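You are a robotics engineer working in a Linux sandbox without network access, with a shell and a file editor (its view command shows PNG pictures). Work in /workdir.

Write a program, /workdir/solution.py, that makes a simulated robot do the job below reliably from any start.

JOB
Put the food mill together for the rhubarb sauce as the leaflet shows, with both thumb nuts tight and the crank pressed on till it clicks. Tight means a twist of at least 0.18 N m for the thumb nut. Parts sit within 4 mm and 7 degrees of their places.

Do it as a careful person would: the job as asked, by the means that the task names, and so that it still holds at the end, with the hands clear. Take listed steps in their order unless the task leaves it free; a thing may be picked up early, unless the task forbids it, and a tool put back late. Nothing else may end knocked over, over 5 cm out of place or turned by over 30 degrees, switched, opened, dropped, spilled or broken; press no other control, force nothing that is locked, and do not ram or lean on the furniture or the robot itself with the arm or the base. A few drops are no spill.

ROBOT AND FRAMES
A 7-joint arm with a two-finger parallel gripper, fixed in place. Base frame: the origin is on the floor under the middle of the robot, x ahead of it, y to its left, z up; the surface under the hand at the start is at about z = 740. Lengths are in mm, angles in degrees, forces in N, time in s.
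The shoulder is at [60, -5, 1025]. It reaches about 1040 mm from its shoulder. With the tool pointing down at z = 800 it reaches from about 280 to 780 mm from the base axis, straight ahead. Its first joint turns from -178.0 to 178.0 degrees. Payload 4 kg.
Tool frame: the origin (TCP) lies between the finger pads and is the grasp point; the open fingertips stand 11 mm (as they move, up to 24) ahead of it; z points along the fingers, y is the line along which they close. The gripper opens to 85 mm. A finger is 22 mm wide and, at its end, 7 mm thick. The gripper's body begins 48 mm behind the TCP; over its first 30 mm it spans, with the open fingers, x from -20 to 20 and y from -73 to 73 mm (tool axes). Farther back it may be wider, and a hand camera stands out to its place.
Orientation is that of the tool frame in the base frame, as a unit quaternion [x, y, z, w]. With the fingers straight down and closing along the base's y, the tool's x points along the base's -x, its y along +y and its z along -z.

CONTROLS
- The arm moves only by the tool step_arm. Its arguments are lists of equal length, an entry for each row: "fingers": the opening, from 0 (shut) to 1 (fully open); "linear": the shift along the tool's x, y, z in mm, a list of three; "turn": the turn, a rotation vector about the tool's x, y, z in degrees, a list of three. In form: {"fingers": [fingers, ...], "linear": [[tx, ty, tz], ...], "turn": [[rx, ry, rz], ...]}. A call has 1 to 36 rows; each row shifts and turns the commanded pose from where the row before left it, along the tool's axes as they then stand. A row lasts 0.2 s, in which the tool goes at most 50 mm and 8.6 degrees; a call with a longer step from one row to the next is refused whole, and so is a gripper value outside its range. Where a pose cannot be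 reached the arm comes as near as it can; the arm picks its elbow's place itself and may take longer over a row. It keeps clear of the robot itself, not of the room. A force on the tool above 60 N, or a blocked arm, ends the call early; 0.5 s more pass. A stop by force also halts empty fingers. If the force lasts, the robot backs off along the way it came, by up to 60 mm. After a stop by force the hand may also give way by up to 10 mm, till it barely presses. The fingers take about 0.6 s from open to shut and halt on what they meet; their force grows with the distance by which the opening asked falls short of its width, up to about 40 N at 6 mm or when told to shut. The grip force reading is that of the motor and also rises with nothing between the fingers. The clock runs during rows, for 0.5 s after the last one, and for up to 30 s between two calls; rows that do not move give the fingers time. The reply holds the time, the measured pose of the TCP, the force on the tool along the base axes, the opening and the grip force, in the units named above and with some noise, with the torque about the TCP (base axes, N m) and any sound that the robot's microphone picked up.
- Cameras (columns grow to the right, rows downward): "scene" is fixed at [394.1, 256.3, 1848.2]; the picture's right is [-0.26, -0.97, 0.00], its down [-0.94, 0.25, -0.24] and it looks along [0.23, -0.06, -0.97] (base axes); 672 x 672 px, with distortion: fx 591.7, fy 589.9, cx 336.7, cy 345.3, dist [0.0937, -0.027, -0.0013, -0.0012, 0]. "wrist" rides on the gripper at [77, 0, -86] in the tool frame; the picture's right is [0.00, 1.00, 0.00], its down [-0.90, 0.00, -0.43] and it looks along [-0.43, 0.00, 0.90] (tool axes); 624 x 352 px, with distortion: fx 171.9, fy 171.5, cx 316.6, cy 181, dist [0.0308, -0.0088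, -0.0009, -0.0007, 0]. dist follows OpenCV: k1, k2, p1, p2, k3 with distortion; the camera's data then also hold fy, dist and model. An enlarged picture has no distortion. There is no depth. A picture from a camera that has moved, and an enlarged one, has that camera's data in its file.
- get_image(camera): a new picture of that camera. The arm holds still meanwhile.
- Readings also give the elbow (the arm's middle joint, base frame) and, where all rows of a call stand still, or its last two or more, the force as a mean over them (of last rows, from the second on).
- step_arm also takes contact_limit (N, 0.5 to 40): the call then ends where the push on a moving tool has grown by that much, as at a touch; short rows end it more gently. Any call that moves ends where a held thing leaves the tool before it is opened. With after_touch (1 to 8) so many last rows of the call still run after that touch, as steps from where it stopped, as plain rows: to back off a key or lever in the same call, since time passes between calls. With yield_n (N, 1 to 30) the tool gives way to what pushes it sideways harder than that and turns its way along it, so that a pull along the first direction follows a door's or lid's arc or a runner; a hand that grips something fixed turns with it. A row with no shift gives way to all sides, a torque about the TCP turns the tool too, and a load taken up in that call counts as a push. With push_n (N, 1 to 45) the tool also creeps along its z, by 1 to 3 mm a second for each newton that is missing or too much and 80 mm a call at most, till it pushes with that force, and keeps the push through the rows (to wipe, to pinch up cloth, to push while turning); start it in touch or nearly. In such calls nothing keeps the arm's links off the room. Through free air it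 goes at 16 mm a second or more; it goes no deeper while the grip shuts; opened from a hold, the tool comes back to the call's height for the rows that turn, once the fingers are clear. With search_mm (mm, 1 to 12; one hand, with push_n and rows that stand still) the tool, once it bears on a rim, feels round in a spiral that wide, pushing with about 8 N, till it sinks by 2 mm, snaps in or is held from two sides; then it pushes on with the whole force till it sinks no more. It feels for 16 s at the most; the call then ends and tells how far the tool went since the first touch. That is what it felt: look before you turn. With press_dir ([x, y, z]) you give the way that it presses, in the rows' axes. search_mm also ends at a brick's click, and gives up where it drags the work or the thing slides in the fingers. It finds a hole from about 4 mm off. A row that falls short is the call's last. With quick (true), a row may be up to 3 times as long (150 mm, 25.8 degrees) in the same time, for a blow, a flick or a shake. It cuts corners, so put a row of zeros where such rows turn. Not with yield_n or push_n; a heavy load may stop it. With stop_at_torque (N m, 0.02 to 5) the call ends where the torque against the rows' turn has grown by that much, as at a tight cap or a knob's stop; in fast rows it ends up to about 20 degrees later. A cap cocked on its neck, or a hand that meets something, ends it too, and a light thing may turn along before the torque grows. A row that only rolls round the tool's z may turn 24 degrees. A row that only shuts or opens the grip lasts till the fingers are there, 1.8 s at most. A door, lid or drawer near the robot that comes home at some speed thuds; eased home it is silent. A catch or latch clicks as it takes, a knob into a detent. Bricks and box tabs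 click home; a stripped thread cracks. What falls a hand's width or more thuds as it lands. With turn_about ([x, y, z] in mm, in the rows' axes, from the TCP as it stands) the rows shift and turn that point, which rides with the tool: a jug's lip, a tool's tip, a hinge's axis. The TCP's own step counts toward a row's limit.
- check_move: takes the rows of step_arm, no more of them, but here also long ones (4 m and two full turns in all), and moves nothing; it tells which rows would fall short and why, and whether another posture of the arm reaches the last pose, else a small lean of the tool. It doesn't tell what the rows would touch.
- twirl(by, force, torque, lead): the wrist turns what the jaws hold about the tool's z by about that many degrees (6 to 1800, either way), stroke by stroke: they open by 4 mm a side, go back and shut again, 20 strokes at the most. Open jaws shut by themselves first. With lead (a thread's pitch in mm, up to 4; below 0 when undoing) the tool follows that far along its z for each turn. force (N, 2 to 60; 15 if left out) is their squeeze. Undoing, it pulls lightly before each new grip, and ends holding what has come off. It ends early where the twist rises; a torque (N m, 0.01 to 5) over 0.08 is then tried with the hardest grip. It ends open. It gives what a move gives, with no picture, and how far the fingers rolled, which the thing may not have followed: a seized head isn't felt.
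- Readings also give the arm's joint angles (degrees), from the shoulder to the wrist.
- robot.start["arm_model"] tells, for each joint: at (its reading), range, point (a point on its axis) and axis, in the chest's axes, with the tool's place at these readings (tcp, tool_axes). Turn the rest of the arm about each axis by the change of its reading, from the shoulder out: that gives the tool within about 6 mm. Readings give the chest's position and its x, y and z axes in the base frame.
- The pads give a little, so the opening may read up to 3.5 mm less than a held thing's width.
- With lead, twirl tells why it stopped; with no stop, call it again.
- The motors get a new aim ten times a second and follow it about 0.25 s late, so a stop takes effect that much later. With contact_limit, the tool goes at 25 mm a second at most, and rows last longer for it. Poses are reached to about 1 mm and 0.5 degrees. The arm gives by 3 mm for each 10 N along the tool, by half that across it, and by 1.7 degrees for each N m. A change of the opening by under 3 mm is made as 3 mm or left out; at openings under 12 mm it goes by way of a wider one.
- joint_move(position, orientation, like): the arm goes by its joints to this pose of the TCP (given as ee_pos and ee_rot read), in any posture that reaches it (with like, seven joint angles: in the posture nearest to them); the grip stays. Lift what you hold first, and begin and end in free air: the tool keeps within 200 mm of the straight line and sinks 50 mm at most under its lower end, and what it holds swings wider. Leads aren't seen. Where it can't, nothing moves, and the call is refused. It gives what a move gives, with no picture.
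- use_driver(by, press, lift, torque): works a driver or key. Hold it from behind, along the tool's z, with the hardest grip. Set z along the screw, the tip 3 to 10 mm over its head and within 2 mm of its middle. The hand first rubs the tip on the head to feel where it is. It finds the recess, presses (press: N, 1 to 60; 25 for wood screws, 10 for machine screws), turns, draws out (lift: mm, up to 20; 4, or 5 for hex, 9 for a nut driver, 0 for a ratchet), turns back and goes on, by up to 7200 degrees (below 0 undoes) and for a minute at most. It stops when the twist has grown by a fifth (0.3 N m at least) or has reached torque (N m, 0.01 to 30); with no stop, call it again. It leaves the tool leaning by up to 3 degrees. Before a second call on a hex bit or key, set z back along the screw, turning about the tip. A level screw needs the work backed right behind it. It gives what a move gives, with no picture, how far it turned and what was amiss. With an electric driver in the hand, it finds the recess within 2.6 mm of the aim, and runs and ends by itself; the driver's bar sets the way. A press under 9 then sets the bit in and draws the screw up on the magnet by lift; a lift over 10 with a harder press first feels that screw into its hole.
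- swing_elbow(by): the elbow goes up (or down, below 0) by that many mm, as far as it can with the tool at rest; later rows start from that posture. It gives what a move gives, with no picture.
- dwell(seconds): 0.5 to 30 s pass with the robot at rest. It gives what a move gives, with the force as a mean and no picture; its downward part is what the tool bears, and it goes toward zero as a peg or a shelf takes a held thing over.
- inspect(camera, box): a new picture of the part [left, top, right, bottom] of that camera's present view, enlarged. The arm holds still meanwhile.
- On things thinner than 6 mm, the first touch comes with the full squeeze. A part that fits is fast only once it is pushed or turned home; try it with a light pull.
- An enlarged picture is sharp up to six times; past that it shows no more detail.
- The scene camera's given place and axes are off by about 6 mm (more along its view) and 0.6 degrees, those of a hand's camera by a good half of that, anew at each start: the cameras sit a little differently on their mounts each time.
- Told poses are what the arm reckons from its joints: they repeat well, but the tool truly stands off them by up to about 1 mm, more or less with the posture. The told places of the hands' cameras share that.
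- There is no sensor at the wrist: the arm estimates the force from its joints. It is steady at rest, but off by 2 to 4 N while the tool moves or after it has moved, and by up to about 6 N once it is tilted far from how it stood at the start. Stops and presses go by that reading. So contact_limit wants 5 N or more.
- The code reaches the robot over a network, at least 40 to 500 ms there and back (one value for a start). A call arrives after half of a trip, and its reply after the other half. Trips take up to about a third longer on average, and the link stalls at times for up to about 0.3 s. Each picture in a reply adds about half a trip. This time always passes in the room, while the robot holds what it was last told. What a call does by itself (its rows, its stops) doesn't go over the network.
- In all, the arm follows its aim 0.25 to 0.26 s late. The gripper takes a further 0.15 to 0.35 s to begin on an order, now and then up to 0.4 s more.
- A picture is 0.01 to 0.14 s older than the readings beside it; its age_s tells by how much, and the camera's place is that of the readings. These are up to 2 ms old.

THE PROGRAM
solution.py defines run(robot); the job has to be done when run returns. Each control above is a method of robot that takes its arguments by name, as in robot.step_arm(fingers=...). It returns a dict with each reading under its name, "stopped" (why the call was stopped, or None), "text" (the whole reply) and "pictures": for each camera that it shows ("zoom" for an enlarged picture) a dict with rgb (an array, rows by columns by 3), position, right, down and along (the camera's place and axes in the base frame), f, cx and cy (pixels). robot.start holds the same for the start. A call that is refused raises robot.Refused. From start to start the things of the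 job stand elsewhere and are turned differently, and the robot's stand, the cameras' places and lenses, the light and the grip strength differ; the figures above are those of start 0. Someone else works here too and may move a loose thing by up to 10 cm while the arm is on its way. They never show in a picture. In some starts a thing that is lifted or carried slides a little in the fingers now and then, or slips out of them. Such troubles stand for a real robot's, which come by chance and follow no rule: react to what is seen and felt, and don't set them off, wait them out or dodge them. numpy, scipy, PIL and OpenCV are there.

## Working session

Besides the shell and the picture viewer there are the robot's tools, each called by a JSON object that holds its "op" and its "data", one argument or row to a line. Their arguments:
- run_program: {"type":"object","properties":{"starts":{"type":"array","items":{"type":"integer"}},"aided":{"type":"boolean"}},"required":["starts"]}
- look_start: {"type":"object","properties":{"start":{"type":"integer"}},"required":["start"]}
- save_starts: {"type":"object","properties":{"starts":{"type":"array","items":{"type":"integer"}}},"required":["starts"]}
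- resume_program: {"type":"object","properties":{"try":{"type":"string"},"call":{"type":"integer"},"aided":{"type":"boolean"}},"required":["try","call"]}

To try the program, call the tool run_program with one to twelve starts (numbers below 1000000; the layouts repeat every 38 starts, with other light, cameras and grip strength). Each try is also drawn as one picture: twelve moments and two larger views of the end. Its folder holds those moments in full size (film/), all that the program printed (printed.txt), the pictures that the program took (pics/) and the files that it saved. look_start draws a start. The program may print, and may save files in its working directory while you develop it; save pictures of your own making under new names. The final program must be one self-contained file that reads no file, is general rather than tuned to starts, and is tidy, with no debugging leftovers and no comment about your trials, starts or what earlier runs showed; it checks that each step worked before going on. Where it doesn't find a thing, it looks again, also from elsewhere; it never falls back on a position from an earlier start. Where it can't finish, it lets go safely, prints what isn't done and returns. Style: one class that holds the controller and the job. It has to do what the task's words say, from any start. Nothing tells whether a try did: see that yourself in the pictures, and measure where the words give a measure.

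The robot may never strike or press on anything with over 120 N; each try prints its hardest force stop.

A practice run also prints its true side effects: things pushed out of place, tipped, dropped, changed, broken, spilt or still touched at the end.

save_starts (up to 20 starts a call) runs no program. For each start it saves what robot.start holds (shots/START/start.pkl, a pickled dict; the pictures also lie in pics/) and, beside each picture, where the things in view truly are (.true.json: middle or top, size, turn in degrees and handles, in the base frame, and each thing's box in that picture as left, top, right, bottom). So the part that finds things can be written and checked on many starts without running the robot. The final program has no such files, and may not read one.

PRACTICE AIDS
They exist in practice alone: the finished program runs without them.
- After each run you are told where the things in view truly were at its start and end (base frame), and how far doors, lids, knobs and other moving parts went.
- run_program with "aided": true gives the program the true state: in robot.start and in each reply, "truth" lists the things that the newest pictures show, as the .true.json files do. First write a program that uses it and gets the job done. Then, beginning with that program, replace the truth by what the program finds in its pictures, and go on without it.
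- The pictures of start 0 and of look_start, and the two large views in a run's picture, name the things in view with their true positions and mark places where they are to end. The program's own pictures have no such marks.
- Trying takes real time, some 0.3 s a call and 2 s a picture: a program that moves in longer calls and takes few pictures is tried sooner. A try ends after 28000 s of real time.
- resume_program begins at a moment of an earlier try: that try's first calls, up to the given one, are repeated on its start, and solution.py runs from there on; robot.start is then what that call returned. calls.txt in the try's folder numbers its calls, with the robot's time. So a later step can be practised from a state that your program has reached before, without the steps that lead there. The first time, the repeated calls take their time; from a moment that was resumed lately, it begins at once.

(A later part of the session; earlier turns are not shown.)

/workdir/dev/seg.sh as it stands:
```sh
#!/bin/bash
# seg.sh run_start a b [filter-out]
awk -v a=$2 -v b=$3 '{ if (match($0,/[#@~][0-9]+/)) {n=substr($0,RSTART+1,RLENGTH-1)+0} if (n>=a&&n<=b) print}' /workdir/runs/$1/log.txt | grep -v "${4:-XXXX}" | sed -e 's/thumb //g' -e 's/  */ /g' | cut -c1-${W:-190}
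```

View /workdir/t.png

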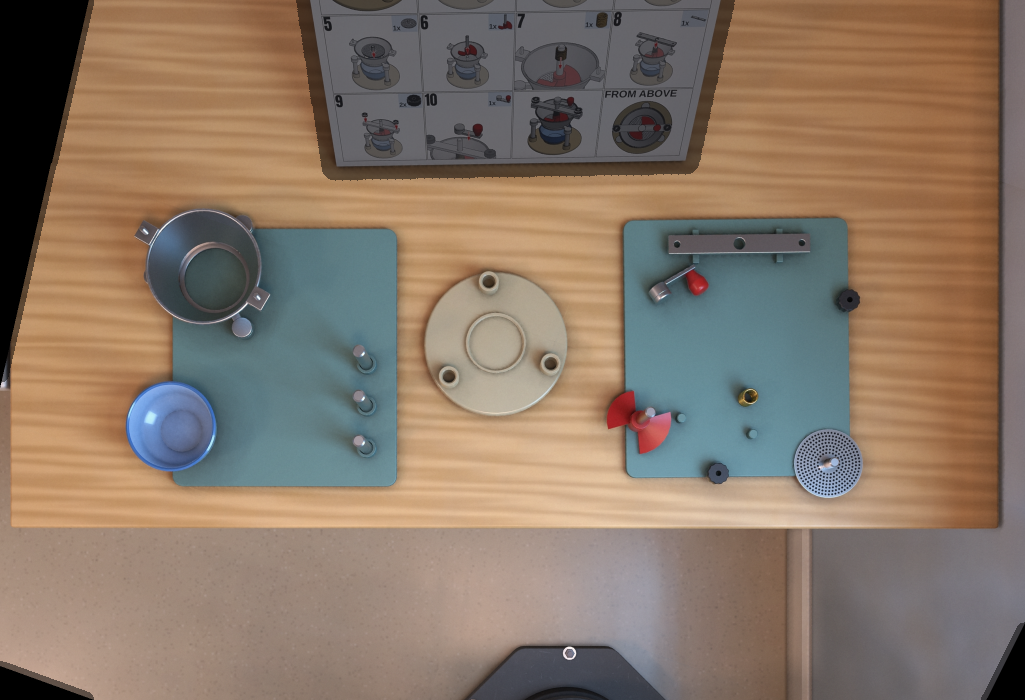

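```bash
cd /workdir && cat dev/plantest.py dev/nutset.py | head -60; W=190 dev/seg.sh 027_start92 255 352 " swing \|set_fingers" | head -60;  W=190 dev/seg.sh 027_start24 255 310 " swing \|set_fingers" | head -60
```

```text
exec(open('/workdir/dev/lib.py').read())
def show(g,part): return g and f'pitch {g.pitch} bite {g.bite} c{g.cost-.5*abs(g.pitch):.0f} lean {180-tilt_of(part.T@g.G):.0f}'
def chain(s,step,part):
    kind=step.kind; out=[]
    for _ in range(5):
        t=time.time(); g=s.plan_hold(part,fitting_grips(kind),s.places(step),step.clear+20,twists_of(kind))
        if g: return out+[f'FIT {show(g,part)} {time.time()-t:.0f}s']
        for goals in s.rests(part):
            g=s.plan_hold(part,righting_grips(kind),goals,40)
            if g: break
        if not g: return out+[f'NONE {time.time()-t:.0f}s']
        txt=show(g,part)
        for goals in s.rests(part):
            i=s.best_goal(goals,g.G,g.width,40,s.obstacles(part))[1]
            if i is not None: break
        part.T=goals[i]
        if kind is CRANK and abs(tilt_of(part.T)-130)<1: part.T=resting(kind,apply(part.T,kind.middle)*[1,1,0]+BOARD*Z,pose(turn=rotvec(part.T))@spin(-50*np.sign(part.T[2,1]),X))
        out.append(f'{txt} -> t{tilt_of(part.T):.0f} {part.T[:2,3].round()} {time.time()-t:.0f}s')
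    return out+['LOOP']
if __name__=='__main__':
  for a in sys.argv[1:]:
    f,k=a.split(':'); s=loadm(f); step=STEPS[int(k)]
    for part in s.loose(step.kind):
        print(a,part.T[:3,3].round(),round(tilt_of(part.T)),chain(s,step,part),flush=True); s.forget(part)
    if step.kind is NUT:
        t=time.time(); st,sw=s.plan_strokes(Record(T=shifted(s.places(step)[0],-6.5*Z))); print('strokes',st[:3,3],180-tilt_of(st),sw,time.time()-t)
exec(open('/workdir/dev/lib.py').read())
import re,os
def nutset():
    """(name, tiles file, state file, true nuts) of the first calibrated survey of each start"""
    out={}
    for d in sorted(glob.glob('/workdir/runs/0*_start*')):
        s=int(d.split('start')[1]); st=sorted(glob.glob(d+'/state_*.pkl'),key=lambda f:int(f.split('_')[-1][:-4]))
        if not st: continue
        n=int(st[0].split('_')[-1][:-4]); tl=[f for f in sorted(glob.glob(d+'/v/*_tiles.pkl')) if int(os.path.basename(f)[:4])<=n]
        if n>200 or len(tl)<2: continue
        tr=json.load(open(glob.glob(f'/workdir/shots/{s%38}/pics/*scene*.true.json')[0])); tr=tr if isinstance(tr,list) else tr['things']
        out[s]=(d.split('/')[-1],tl[-1],st[0].split('runs/')[1],tr)
    return [out[s] for s in sorted(out)]
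if __name__=='__main__':
    ims=[];labs=[]
    for name,f,st,tr in nutset():
        tiles=[unpack(v) for v in pickle.load(open(f,'rb'))]
        for t in tr:
            if 'nut' in t['name']:
                ims.append(cv2.resize(close_view(tiles,np.array(t['centre'],float),32).rgb,(100,100),interpolation=cv2.INTER_AREA)); labs.append(name.split('start')[1])
    print(len(ims)); tile(ims,12,'/workdir/t.png',labs)
@260 mill stand share 0.80 at [667.9 142.8 754.4] tilt 0.0 yaw 98.0 moved [0.2 0.3] err [ 0.9 -1.2 -0.6] ttilt 0 tyaw 98
@261 hold pan share 0.66 at [667.6 142.7 889.7] tilt 0.5 yaw 97.8 moved [0.7 0.6] err [ 0.7 -0.5 -1.3] ttilt 1 tyaw 98
 in hand vs plan [-0.12 -0.93 -0.04 -1.69 -0.27 0.7 ] pitch 0 bite 14 lean 25
 #262 insert t377 p[629.0,90.7,900.6] F[-1.6,-2.1,0.7] w4.7 g36.0 q[-2,34,-1,93,-32,41,-13]
 #263 insert t378 p[628.8,91.3,892.9] F[0.0,-2.2,0.1] w4.7 g35.5 q[-3,35,-1,94,-32,40,-12] cont=8
 #264 feel_in t380 p[629.2,90.9,889.7] F[-2.6,-0.4,1.1] w3.7 g34.0 q[-3,36,-2,94,-32,40,-11] cont=7 stopped in row 8: the force on the tool changed by as much as was aske
 #265 feel_in t381 p[628.4,91.9,890.9] F[-1.7,-1.4,-0.8] w3.7 g34.9 q[-2,35,-1,94,-32,39,-12]
 #266 feel_in t383 p[629.0,91.4,889.6] F[-0.8,-1.0,-1.0] w3.7 g34.6 q[-3,35,-2,94,-32,39,-11] cont=8 stopped in row 8: the force on the tool changed by as much as was aske
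 #267 feel_in t384 p[629.2,92.1,891.2] F[1.0,-2.2,-0.3] w3.7 g34.5 q[-2,35,-1,93,-31,40,-13]
 #268 feel_in t386 p[630.5,91.9,889.9] F[-0.6,0.0,0.8] w3.7 g34.4 q[-2,36,-1,94,-32,39,-12] cont=8 stopped in row 7: the force on the tool changed by as much as was aske
 #269 feel_in t387 p[627.0,91.4,891.1] F[-0.2,-1.9,-1.4] w3.7 g34.0 q[-3,35,-1,94,-32,40,-12]
 #270 feel_in t390 p[627.0,90.9,884.3] F[-1.7,-3.0,1.2] w3.7 g33.8 q[-3,36,-2,94,-33,39,-11] cont=8 stopped in row 11: the force on the tool changed by as much as was ask
 #271 feel_in t391 p[629.7,92.6,886.7] F[-2.5,-2.7,0.3] w3.7 g34.4 q[-2,36,-1,94,-32,39,-12]
 #272 feel_in t394 p[629.7,91.6,882.4] F[-4.5,-1.5,3.6] w3.7 g34.7 q[-3,36,-2,95,-33,37,-10] cont=8 stopped in row 10: the force on the tool changed by as much as was ask
 #273 feel_in t394 p[628.6,91.5,884.8] F[-2.5,-1.5,1.3] w3.7 g34.6 q[-2,36,-1,94,-32,39,-12]
 #274 feel_in t397 p[628.7,91.3,881.1] F[-0.5,-2.1,3.6] w4.0 g34.1 q[-4,36,-2,95,-33,38,-10] cont=8 stopped in row 9: the force on the tool changed by as much as was aske
 #276 let_go t401 p[616.5,76.8,920.0] F[-1.4,-0.2,2.2] w14.9 g0.0 q[-3,32,0,94,-30,44,-13]
 ~279 truth new mill pan [653.0, 140.0, 865.0] 105.0 7
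@282 measure pan share 0.69 at [663. 140.9 863. ] tilt 5.4 yaw 103.2 moved [6.1 7.6] err [ 1.2 -1.1 -2.2] ttilt 7 tyaw 105
@289 measure stand share 0.69 at [667.9 143.1 754.7] tilt 0.0 yaw 97.6 moved [0.5 0.1] err [ 0.9 -0.9 -0.3] ttilt 0 tyaw 98
@296 measure pan share 0.64 at [663. 141.4 863.6] tilt 5.3 yaw 103.6 moved [6. 7.9] err [ 1.2 -0.6 -1.9] ttilt 7 tyaw 105
Setback: the pan does not sit in its place
 #297 rise t445 p[691.8,69.2,1057.8] F[0.8,-0.7,1.5] w14.9 g0.0 q[6,52,-1,22,1,105,52]
== begin 4 pan call 297 rt 494 cpu 49
@304 measure stand share 0.71 at [668. 143. 754.8] tilt 0.0 yaw 97.5 moved [0.1 0.1] err [ 1. -1. -0.2] ttilt 0 tyaw 98
@311 measure pan share 0.83 at [661.9 140.4 864.6] tilt 6.7 yaw 104.5 moved [1.8 1.9] err [ 0.2 -1.8 -1. ] ttilt 7 tyaw 105
 #316 reach_for t476 p[616.2,184.3,884.6] F[-1.1,-1.0,1.2] w14.9 g0.1 q[28,38,1,87,25,46,-1] cont=9
@317 pre pan share 0.71 at [661.4 141.1 864.6] tilt 6.7 yaw 104.5 moved [0.8 0. ] err [-0.3 -1.1 -1. ] ttilt 7 tyaw 105
 #318 rise t479 p[616.1,184.5,916.1] F[1.1,-0.9,-3.3] w3.7 g34.3 q[27,36,0,85,24,50,1]
@319 hold pan share 0.64 at [660.9 141.3 895.4] tilt 7.8 yaw 104.1 moved [0.6 1.4] err [ 0.1 -0.9 -0.1] ttilt 8 tyaw 104
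 in hand vs plan [ 0.29 0.41 -0.87 1.27 -0.06 0.55] pitch 0 bite 14 lean 21
@323 mill stand share 0.66 at [669. 142.2 752.2] tilt 0.0 yaw 98.6 moved [2.9 1.1] err [ 2. -1.8 -2.8] ttilt 0 tyaw 98
@324 hold pan share 0.68 at [667.7 142.6 890. ] tilt 0.7 yaw 97.6 moved [1.3 0.9] err [-0.2 -1.5 -0.9] ttilt 1 tyaw 98
 in hand vs plan [ 0.31 0.27 -0.37 2.05 -0.43 0.5 ] pitch 0 bite 14 lean 25
 #325 insert t486 p[628.7,193.2,900.7] F[1.8,-1.0,-0.9] w3.7 g34.8 q[32,44,2,74,28,62,-7]
 #326 insert t486 p[628.9,193.7,892.8] F[1.8,-0.2,-1.3] w3.7 g34.7 q[32,45,2,74,28,61,-7] cont=8
 #327 feel_in t490 p[629.8,193.5,880.4] F[-0.3,-2.2,0.3] w4.0 g34.4 q[34,46,3,76,30,59,-10] cont=7 stopped in row 15: the force on the tool changed by as much as was ask
 #329 let_go t493 p[616.8,209.0,919.8] F[0.5,-1.0,-1.0] w14.9 g0.0 q[34,43,1,73,28,65,-7]
 ~333 truth new mill pan [655.0, 147.0, 865.0] 98.0 7
@336 measure pan share 0.78 at [664.7 146.8 864.8] tilt 6.2 yaw 97.2 moved [6.4 6.2] err [ 0.8 -1.4 -0.7] ttilt 7 tyaw 98
@343 measure stand share 0.76 at [667.9 143. 754.7] tilt 0.0 yaw 97.8 moved [0.1 0.3] err [ 0.9 -1. -0.3] ttilt 0 tyaw 98
@350 measure pan share 0.78 at [664.6 147.1 864.4] tilt 6.1 yaw 97.4 moved [6.3 6.1] err [ 0.7 -1.1 -1.1] ttilt 7 tyaw 98
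Setback: the pan does not sit in its place
 #351 rise t529 p[671.3,63.0,1058.0] F[0.5,-0.8,0.0] w14.9 g0.1 q[5,47,-2,34,1,100,142]
== begin 4 pan call 351 rt 563 cpu 55
@259 mill stand share 0.76 at [545.4 201. 754.7] tilt 0.0 yaw 112.1 moved [0.6 0.2] err [ 0.4 1. -0.3] ttilt 0 tyaw 112
@260 hold pan share 0.50 at [546.3 200.1 888.1] tilt 0.6 yaw -8.0 moved [2.2 0.7] err [ 0.5 -0. -1. ] ttilt 1 tyaw -12
 in hand vs plan [-0.2 1.34 0.53 -1.95 -1.01 -0.13] pitch 0 bite 14 lean 25
 #261 insert t379 p[574.5,144.8,902.4] F[-1.5,-0.8,-3.8] w3.6 g37.6 q[2,44,-1,73,-24,74,33]
 #262 insert t380 p[574.7,144.7,893.8] F[-2.5,1.0,-3.1] w3.6 g37.3 q[2,45,-1,74,-24,73,34] cont=8
 #263 feel_in t382 p[574.4,144.3,889.7] F[-2.8,-0.1,-4.7] w3.6 g37.1 q[1,45,-1,74,-24,73,34] cont=7 stopped in row 9: the force on the tool changed by as much as was aske
 #264 feel_in t383 p[573.6,145.1,892.2] F[-1.5,-0.2,-5.8] w3.6 g37.5 q[2,45,-1,75,-24,73,34]
 #265 feel_in t385 p[574.9,144.9,890.5] F[-0.8,-0.6,-4.4] w3.6 g36.5 q[1,45,-1,74,-24,72,34] cont=8 stopped in row 6: the force on the tool changed by as much as was aske
 #266 feel_in t386 p[574.5,144.8,891.8] F[-1.9,-0.5,-5.4] w3.6 g37.5 q[1,45,-1,74,-24,73,34]
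 #267 feel_in t388 p[575.3,144.8,885.9] F[-0.9,-0.3,-2.0] w3.6 g37.3 q[1,46,-1,74,-24,73,34] cont=8 stopped in row 10: the force on the tool changed by as much as was ask
 #268 feel_in t390 p[572.6,144.8,888.3] F[0.0,-0.2,-3.3] w3.6 g37.6 q[1,44,-1,76,-24,71,35]
 #269 feel_in t392 p[572.8,145.1,883.3] F[-0.5,-0.4,-1.6] w3.6 g37.0 q[1,45,-2,75,-25,71,35] cont=8 stopped in row 9: the force on the tool changed by as much as was aske
 #270 feel_in t393 p[574.4,145.9,885.1] F[0.1,-0.9,-4.8] w3.6 g37.4 q[2,45,-1,75,-24,71,34]
 #271 feel_in t395 p[575.2,145.1,883.1] F[-2.1,0.3,-2.7] w3.6 g37.5 q[1,46,-2,75,-24,72,34] cont=8 stopped in row 8: the force on the tool changed by as much as was aske
 #273 let_go t398 p[582.4,127.7,923.3] F[-1.9,-0.9,-4.0] w14.8 g0.0 q[0,43,-1,71,-23,77,34]
 ~276 truth new mill pan [553.0, 212.0, 865.0] -10.0 7
@279 measure pan share 0.76 at [552.2 204.1 865.7] tilt 5.8 yaw -9.9 moved [8.7 6.1] err [0.7 1. 0.1] ttilt 7 tyaw -10
@288 measure stand share 0.72 at [545.6 201.1 754.8] tilt 0.0 yaw 112.3 moved [0.6 0.4] err [ 0.6 1.1 -0.2] ttilt 0 tyaw 112
@295 measure pan share 0.79 at [552.7 204.4 865.3] tilt 6.4 yaw -9.9 moved [9. 6.7] err [ 1.2 1.2 -0.2] ttilt 7 tyaw -10
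Setback: the pan does not sit in its place
 #296 rise t432 p[478.5,244.8,1058.6] F[-1.5,0.7,-3.1] w14.8 g0.1 q[30,24,0,73,0,83,-8]
== begin 4 pan call 296 rt 490 cpu 49
@305 measure stand share 0.73 at [545.9 201.1 754.8] tilt 0.0 yaw 112.1 moved [0.2 0.2] err [ 0.9 1.1 -0.2] ttilt 0 tyaw 112
```

```bash
cd /workdir && wc src/*.py && cat src/f_find.py
```

```text
  147   597  4106 src/a_head.py
  109   825  5553 src/b_shape.py
  143  1207  7707 src/c_parts.py
  241  1708 12786 src/d_vision.py
  119   941  5824 src/e_grips.py
  122   905  6621 src/f_find.py
  929  5766 47910 src/g_mill.py
 1810 11949 90507 total


# ---------------------------------------------------------------- finding things on the table

WORK_AREA = np.array([[240, -480, BOARD], [1080, 750, BOARD]])
TABLE_MIDDLE, TABLE_REACH = np.array([190, 250, 0]), np.array([405, 600, 50])  # from the parts board


def reproject(tiles, T, points, grain):
    """The tiles of one camera, joined as a camera in the same place with the pose T would see the points,
    at grain mm a pixel."""
    view = Record(**vars(tiles[0]) | dict(T=T, f=apply(inv(T), points)[:, 2].mean() / grain, centre=0, fields={}))
    pixels = project(view, points)
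    view.centre, size = -pixels.min(0), np.ptp(pixels, axis=0).astype(int)
    view.rgb = np.zeros((size[1], size[0], 3), np.uint8)
    for tile in tiles:
        A, B = (np.array([[v.f, 0, v.centre[0]], [0, v.f, v.centre[1]], Z]) @ v.T[:3, :3].T for v in (view, tile))
        cv2.warpPerspective(tile.rgb, A @ np.linalg.inv(B), size, view.rgb, borderMode=cv2.BORDER_TRANSPARENT)
    return view


def plan_view(tiles):
    """The work area as from straight above, at 1.2 mm a pixel; open marks what is not yet accounted for."""
    view = reproject(tiles, frame(tiles[0].T[:3, 3], -X, -Z), WORK_AREA, 0.6)
    plan = shrunk(view, view.rgb, 0.5)
    unseen = cv2.erode(np.uint8(plan.rgb.max(2) == 0), dot(5))
    plan.open = 1 - cv2.dilate(unseen, dot(17))
    return plan


def close_view(tiles, point, radius):
    eye = tiles[0].T
    T = frame(eye[:3, 3], eye[:3, 1], point - eye[:3, 3])
    diagonal = radius * (T[:3, 0] + T[:3, 1])
    return reproject(tiles, T, [point - diagonal, point + diagonal], 0.3 + radius / 800)


def sweep(kind, plan, turns, level, size):
    """Tries the thing in these turns all over the plan; gives the best (pose, score) in each square of that size."""
    steps, limit = np.arange(-size / 2, size / 2, 2.0), np.array(plan.rgb.shape[1::-1])[:, None] - 1
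    maps = np.int16((plan.maps - 0.6 * plan.maps.mean(0, dtype=np.float32)) * plan.open)
    low, high = np.sort(on_level(plan, [[0, 0], limit[:, 0]], level), axis=0)[:, :2]
    trials = []
    for x, y in itertools.product(*[np.arange(a + size / 2, b + size / 2, size) for a, b in zip(low, high)]):
        for turn in turns:
            T = shifted(turn, [x, y, level])
            points, pixels, bins = stencil(plan, kind, T, 90)
            moves = (plan.f / (plan.T[2, 3] - points[:, 2]))[:, None, None] * steps
            index = np.clip(np.round(pixels[..., None] - moves), 0, limit).astype(int)
            score = sum(maps[k, v, u[-1]:u[0] + 1][:, u - u[-1]] for k, (u, v) in zip(bins, index))
            row, column = np.unravel_index(score.argmax(), score.shape)
            trials.append((shifted(T, [steps[row], steps[column], 0]), score.max() / (len(bins) + 8)))
    return trials


def greyness(plan):
    """Small patches that are darker than the ground or bluer than any mixture of the table's and the boards' hues."""
    r, g, b = colours = log_colours(plan.rgb)
    hues = np.dstack([r - g, g - b])
    ranked = hues[plan.open > 0][np.argsort((r - g)[plan.open > 0])]
    green, brown = (np.median(share, axis=0) for share in (ranked[:len(ranked) // 8], ranked[len(ranked) // 2:]))
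    bluer = np.clip(((hues - green) @ unit((brown - green)[::-1] * [1, -1]) - 0.06) / 0.12, 0, 1)
    darker = np.clip((log_colours(cv2.medianBlur(plan.rgb, 61)) - colours).mean(0), 0, 0.7)
    grey = cv2.morphologyEx(np.maximum(bluer * (darker + 0.4), darker - 0.45) / 2, cv2.MORPH_CLOSE, dot(5))
    return cv2.morphologyEx(cv2.morphologyEx(grey * plan.open, cv2.MORPH_OPEN, dot(7)), cv2.MORPH_TOPHAT, dot(35))


def blobs(kind, plan, count):
    """Where the plan has patches that look most like this small part, and how much so, up to 1."""
    if kind is SPRING:
        likeness = goldness(plan.rgb, 7)
    elif kind is NUT:
        likeness = greyness(plan)
    else:
        r, g, b = log_colours(plan.rgb)
        likeness = np.clip(np.minimum(r - g, r - 2 * g + b) - 0.35, 0, 0.3) / 0.3
    likeness, found = cv2.GaussianBlur(likeness * plan.open, (0, 0), 20 if kind is PADDLE else 5), []
    while len(found) < count and likeness.max() > 0.03:
        _, value, _, pixel = cv2.minMaxLoc(likeness)
        found.append((on_level(plan, pixel, BOARD + 9), value))
        cv2.circle(likeness, pixel, int(kind.radius * 0.7) + 10, 0, -1)
    return found


def leads(kind, plan, count, boards):
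    """Where to look closer for things of this kind: (middle, turns to try, leeway, merit) each."""
    if kind.name in ("paddle", "crank", "spring", "thumb nut"):
        for point, likeness in blobs(kind, plan, 2 * count + 1):
            yield point + (kind is PADDLE) * 33 * Z, rest_turns(kind), 6 + kind.radius / 2, min(likeness, 0.4)
        return
    for pan_board in boards if kind is LEG else ():
        for holder in HOLDERS:
            yield apply(pan_board.T, holder + LEG.middle), [pose()], 10, 0.1
    yaws = {"leaflet": range(-30, 31, 2), "parts board": range(-14, 15, 2), "bridge": range(0, 180, 4)}.get(kind.name)
    level = TABLE if kind.radius > 150 or kind is STAND else BOARD + 7 * (kind is BRIDGE)
    searches = [sweep(kind, plan, [spin(yaw) for yaw in yaws or [0]], level, 50 if kind is LEG else 310)]
    if kind is LEG:
        searches.append(sweep(kind, plan, [spin(yaw) @ spin(90, Y) for yaw in range(0, 180, 6)], BOARD + 3, 310))
    for trials in searches:
        for T, _ in distinct(kind, trials, count + 2, (25, 360)):
            turns = [spin(a) @ pose(turn=rotvec(T)) for a in range(-3, 4)]
            yield apply(T, kind.middle), turns if yaws or kind is LEG else rest_turns(kind), 10, 0


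def candidates(kind, tiles, plan, count, boards):
    """Things in the pictures that may be of this kind."""
    found = []
    for point, turns, window, merit in leads(kind, plan, count, boards):
        view = close_view(tiles, point, kind.radius + window + 8)
        T, share = recognise(kind, view, point, turns, window)[0]
        rivals = [mismatch(kind, T, other.T)[0] < 12 + kind.radius / 3 for other in found]
        if share > 0.4 and all(other.merit < share + merit for other in itertools.compress(found, rivals)):
            found = [other for other, rival in zip(found, rivals) if not rival]
            found.append(Record(kind=kind, T=T, merit=share + merit, sure=share > 0.68, views=[view], fitted=False))
        if sum(thing.sure for thing in found) >= count and kind is not NUT:
            break
    return found


def strike_out(plan, points, radius):
    for pixel in np.round(project(plan, points)).astype(int).tolist():
        cv2.circle(plan.open, pixel, radius, 0, -1)
```

```bash
cd /workdir && cat src/a_head.py src/e_grips.py
```

```text
"""Puts the food mill together.  Lengths are in mm, angles in degrees, poses are 4 x 4 matrices."""
import functools
import itertools
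from types import SimpleNamespace as Record

import cv2
import numpy as np
from numpy.lib.stride_tricks import sliding_window_view
from scipy.optimize import least_squares
from scipy.spatial import cKDTree
from scipy.spatial.transform import Rotation

X, Y, Z = np.eye(3)
TABLE, BOARD = 740.0, 748.0


# ---------------------------------------------------------------- poses

def unit(v):
    return v / np.maximum(np.linalg.norm(v, axis=-1, keepdims=True), 1e-12)


def norm(v):
    return float(np.linalg.norm(v))


def pose(at=(0, 0, 0), turn=(0, 0, 0)):
    """The pose with this origin and this rotation vector."""
    T = np.eye(4)
    T[:3, :3] = cv2.Rodrigues(np.radians(np.asarray(turn, float)))[0]
    T[:3, 3] = at
    return T


def spin(angle, axis=Z):
    return pose(turn=angle * axis)


def frame(at, y, z):
    """The pose with this z axis whose y axis is nearest to y."""
    z = unit(np.asarray(z, float))
    x = unit(np.cross(y, z))
    T = pose(at)
    T[:3, :3] = np.c_[x, np.cross(z, x), z]
    return T


def inv(T):
    out = np.eye(4)
    out[:3, :3] = T[:3, :3].T
    out[:3, 3] = -T[:3, 3] @ T[:3, :3]
    return out


def apply(T, points):
    return np.asarray(points, float) @ T[:3, :3].T + T[:3, 3]


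def shifted(T, by):
    out = T.copy()
    out[:3, 3] += by
    return out


def rotvec(T):
    return Rotation.from_matrix(T[:3, :3]).as_rotvec(degrees=True)


def angle_between(a, b):
    return float(np.degrees(np.arccos(np.clip(unit(a) @ unit(b), -1, 1))))


def tilt_of(T):
    return angle_between(T[:3, 2], Z)


def bearing(v):
    return float(np.degrees(np.arctan2(v[1], v[0])))


def heading(angle):
    a = np.radians(angle)
    return np.stack([np.cos(a), np.sin(a), 0 * a], -1)


def wrap(angle, period=360):
    return (angle + period / 2) % period - period / 2


def with_axis(T, axis):
    """T turned about its origin by the least angle that lays its z along axis."""
    out = pose(turn=unit(np.cross(T[:3, 2], axis)) * angle_between(T[:3, 2], axis)) @ T
    out[:3, 3] = T[:3, 3]
    return out


def levelled(T, z):
    """T stood upright at the height z."""
    return pose([*T[:2, 3], z], bearing(T[:3, 0]) * Z)


def between(A, B, s):
    T = A @ pose(turn=s * rotvec(inv(A) @ B))
    T[:3, 3] = A[:3, 3] + s * (B[:3, 3] - A[:3, 3])
    return T


# ---------------------------------------------------------------- the arm

SHOULDER = np.array([60.0, 0.0, 1025.0])
UPPER_ARM, FOREARM, HAND_LENGTH = 420.8, 314.4, 309.5
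FULL_REACH = 729.0


def tool_at(q):
    """The tool's pose at these joint angles, for an arm without sideways offsets."""
    return (pose(SHOULDER, q[0] * Z) @ spin(q[1], Y) @ pose(UPPER_ARM * Z, -q[2] * Z) @ spin(q[3], Y)
            @ pose(FOREARM * Z, -q[4] * Z) @ spin(q[5], Y) @ pose(HAND_LENGTH * Z, (180 - q[6]) * Z))


def wrist_of(T):
    return T[:3, 3] - HAND_LENGTH * T[:3, 2]


def posture(T):
    """Joint angles with the elbow up that reach T well inside the joints' ranges, or None."""
    span = wrist_of(T) - SHOULDER
    d = norm(span)
    if not 275 < d < FULL_REACH or norm(span[:2]) < 190:
        return None
    u = span / d
    side = unit(np.cross(Z, u))
    along = (UPPER_ARM ** 2 - FOREARM ** 2 + d * d) / (2 * d)
    for swivel in np.radians([0, 22, -22]):
        out = np.cos(swivel) * np.cross(u, side) + np.sin(swivel) * side
        upper = along * u + np.sqrt(UPPER_ARM ** 2 - along ** 2) * out
        sign = 1 if upper[:2] @ u[:2] > 0 else -1
        q1, q2 = bearing(sign * upper), sign * angle_between(upper, Z)
        A = spin(q1) @ spin(q2, Y)
        fore = (span - upper) @ A[:3, :3]
        q3, q4 = -bearing(fore), angle_between(fore, Z)
        A = inv(A @ spin(-q3) @ spin(q4, Y)) @ T
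        q5, q6 = -bearing(A[:3, 2]), tilt_of(A)
        q7 = wrap(180 - bearing((inv(spin(-q5) @ spin(q6, Y)) @ A)[:3, 0]))
        if abs(q5) < 140 and 16 < q6 < 112 and abs(q7) < 165:
            return np.array([q1, q2, q3, q4, q5, q6, q7])
    return None


# ---------------------------------------------------------------- how parts rest and how they are held

def leanings(most, step):
    """Turns that spread the z axis evenly up to most from the upright."""
    return [spin(tilt, heading(a)) for tilt in np.arange(0, most + 1, step)
            for a in 360 * spread(360 * np.sin(np.radians(tilt)), step)]


def rest_turns(kind):
    """The ways in which a part may lie on the table, on a board or across a board's edge."""
    if kind is CRANK:
        return [spin(yaw) @ spin(pitch - 17 * (roll == 180), Y) @ spin(roll, X) for yaw in range(0, 360, 8)
                for pitch in (-10, 0, 10) for roll in (0, -20, 20, -60, 60, -80, 80, -100, 100, 180)]
    if kind is PADDLE:
        return [lean @ spin(yaw) for lean in leanings(36, 6) for yaw in range(0, 180, 12)]
    if kind is NUT:
        return leanings(180, 12)
    if kind is SPRING:
        return leanings(90, 10)
    if kind is LEG:
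        return [pose()] + [spin(90, heading(a)) for a in range(0, 180, 4)]
    if kind is DISC:
        return leanings(16, 4)
    return [spin(yaw) for yaw in np.arange(0, kind.period or 1, 2)]


def all_turns(kind):
    """Every way in which a part may have come to lie after a fall."""
    return [lean @ spin(yaw) for lean in leanings(180, 14 if kind.period else 7)
            for yaw in range(0, kind.period or 1, 18)]


def side_turns(kind):
    """Pairs of turns that lay a part on either side with its top toward -x, the best pair first.  An upside-down
    crank can only be tipped that way, with room for a finger under it, and rolls the rest."""
    if kind is CRANK:
        return [[pose(room * Z, -90 * s * Z) @ spin(s * roll, X) for s in (1, -1)]
                for room, roll in ((0, 80), (13, 112), (13, 126))]
    return [[spin(-90, Y) @ spin(roll) for roll in (90, 270)]] if kind.radius < 45 else []


def like_poses(kind, T):
    """T and, for a part whose two ends are alike, T turned over."""
    over = T @ pose(kind.middle, 180 * X) @ pose(-kind.middle)
    return [T, over] if kind.name in ("leg", "spring", "bridge") else [T]


def resting(kind, spot, turn):
    """The pose in which the part, so turned, has its middle over the spot and its foot at the turn's height."""
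    T = turn @ pose(-kind.middle)
    return shifted(T, spot + (turn[2, 3] - apply(T, kind.shape.cloud)[:, 2].min()) * Z)


def grip(at, width, azimuth, pitch, bite, cost=0.0, wall=0.0, aside=0.0):
    """A hold on the point at of a part, the fingertips going bite beyond it.  The fingers close across
    azimuth; the tool is pitched about that line and, on a sloping wall, laid along it.  Moving the pads
    aside lets a leaning hand bite deeper."""
    G = spin(azimuth) @ spin(180 + wall, X) @ spin(pitch, Y) @ pose([aside, 0, bite - fingertip(width)])
    return Record(G=shifted(G, at), width=width, pitch=pitch, bite=bite, cost=cost + 0.5 * abs(pitch))


def rim_grips(radius, z, wall, width, bite, bearings):
    return [grip(radius * heading(a) + z * Z, width, a - side * 90, pitch, bite, abs(pitch), -side * wall)
            for a in bearings for side in (1, -1) for pitch in (0, -10, 10, -20, 20)]


def stem_grips(at, width, bites, most_pitch, azimuths=range(0, 360, 10)):
    return [grip(at, width, a, pitch, bite, 6 * rank) for a in azimuths
            for pitch in range(-most_pitch, most_pitch + 1, 5) for rank, bite in enumerate(bites)]


def fitting_grips(kind):
    """The holds with which a part can go into the mill."""
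    if kind is BOWL:
        return rim_grips(48.1, 36, 12.2, 4, 11, range(0, 360, 10))
    if kind is PAN:
        return rim_grips(59.3, 43.5, 24, 3, 14, [a for a in range(0, 360, 5) if 30 <= a % 180 <= 150])
    if kind is BRIDGE:
        return [grip(3.4 * Z, 22, a, pitch, bite, 2.5 * (7 - bite) + 6 * abs(wall), wall) for a in (0, 180)
                for pitch in range(-25, 26, 5) for bite in (7, 5, 1.8) for wall in (0, -3, 3, -7, 7)]
    if kind is CRANK:
        return stem_grips(10 * Z, 22, (7, 4), 25, [a + b for a in (0, 180) for b in (0, -20, 20, -40, 40)])
    height, width, bites, pitch = {"leg": (72, 14, (12, 6), 50), "sieve disc": (14, 12, (9, 7, 5), 25),
                                   "paddle": (78, 12, (12,), 30), "spring": (13, 18, (8, 5), 25),
                                   "thumb nut": (10, 25, (6, 4, 2), 40)}[kind.name]
    return stem_grips(height * Z, width, bites, pitch)


def righting_grips(kind):
    """The holds with which a part can be stood up, or laid where it is easier to take."""
    if kind is CRANK:
        return [grip([44, 0, 24], 21.5, a, pitch, bite, (9 - bite) ** 2 + abs(aside), aside=aside)
                for a in range(0, 360, 10) for pitch in range(-180, 180, 5)
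                for bite in (9, 7, 5, 3) for aside in (0, -4, 4)]
    if kind is NUT:
        by_corner = [grip(10 * Z, 25, a, side * pitch, 0, 20, aside=-side * aside) for a in range(0, 360, 10)
                     for side in (1, -1) for pitch, aside in ((125, 7), (130, 6.4), (135, 5.8), (140, 5.2))]
        return stem_grips(10 * Z, 25, (5, 3, 1), 150) + by_corner
    sizes = {"spring": (14, 18, (6, 3, 0), 90), "leg": (65, 14, (5, 2, -1), 90), "paddle": (60, 12, (8, 4), 130)}
    if kind.name not in sizes:
        return fitting_grips(kind)
    height, width, bites, pitch = sizes[kind.name]
    return stem_grips(height * Z, width, bites, pitch)


def nut_width(yaw):
    """The opening at which the fingers meet a thumb nut that is turned so far from its flats."""
    return 25.55 * np.cos(np.radians(22.5 - abs(wrap(yaw, 45))))


def twists_of(kind):
    """The angles through which the hand must be able to turn a part once it is in place."""
    return (0, 30, 60, 90) if kind is NUT else (0,)


def lean_cost(T):
    return np.degrees(np.arccos(np.clip(-T[2, 2], -1, 1))) ** 2 / 60
```

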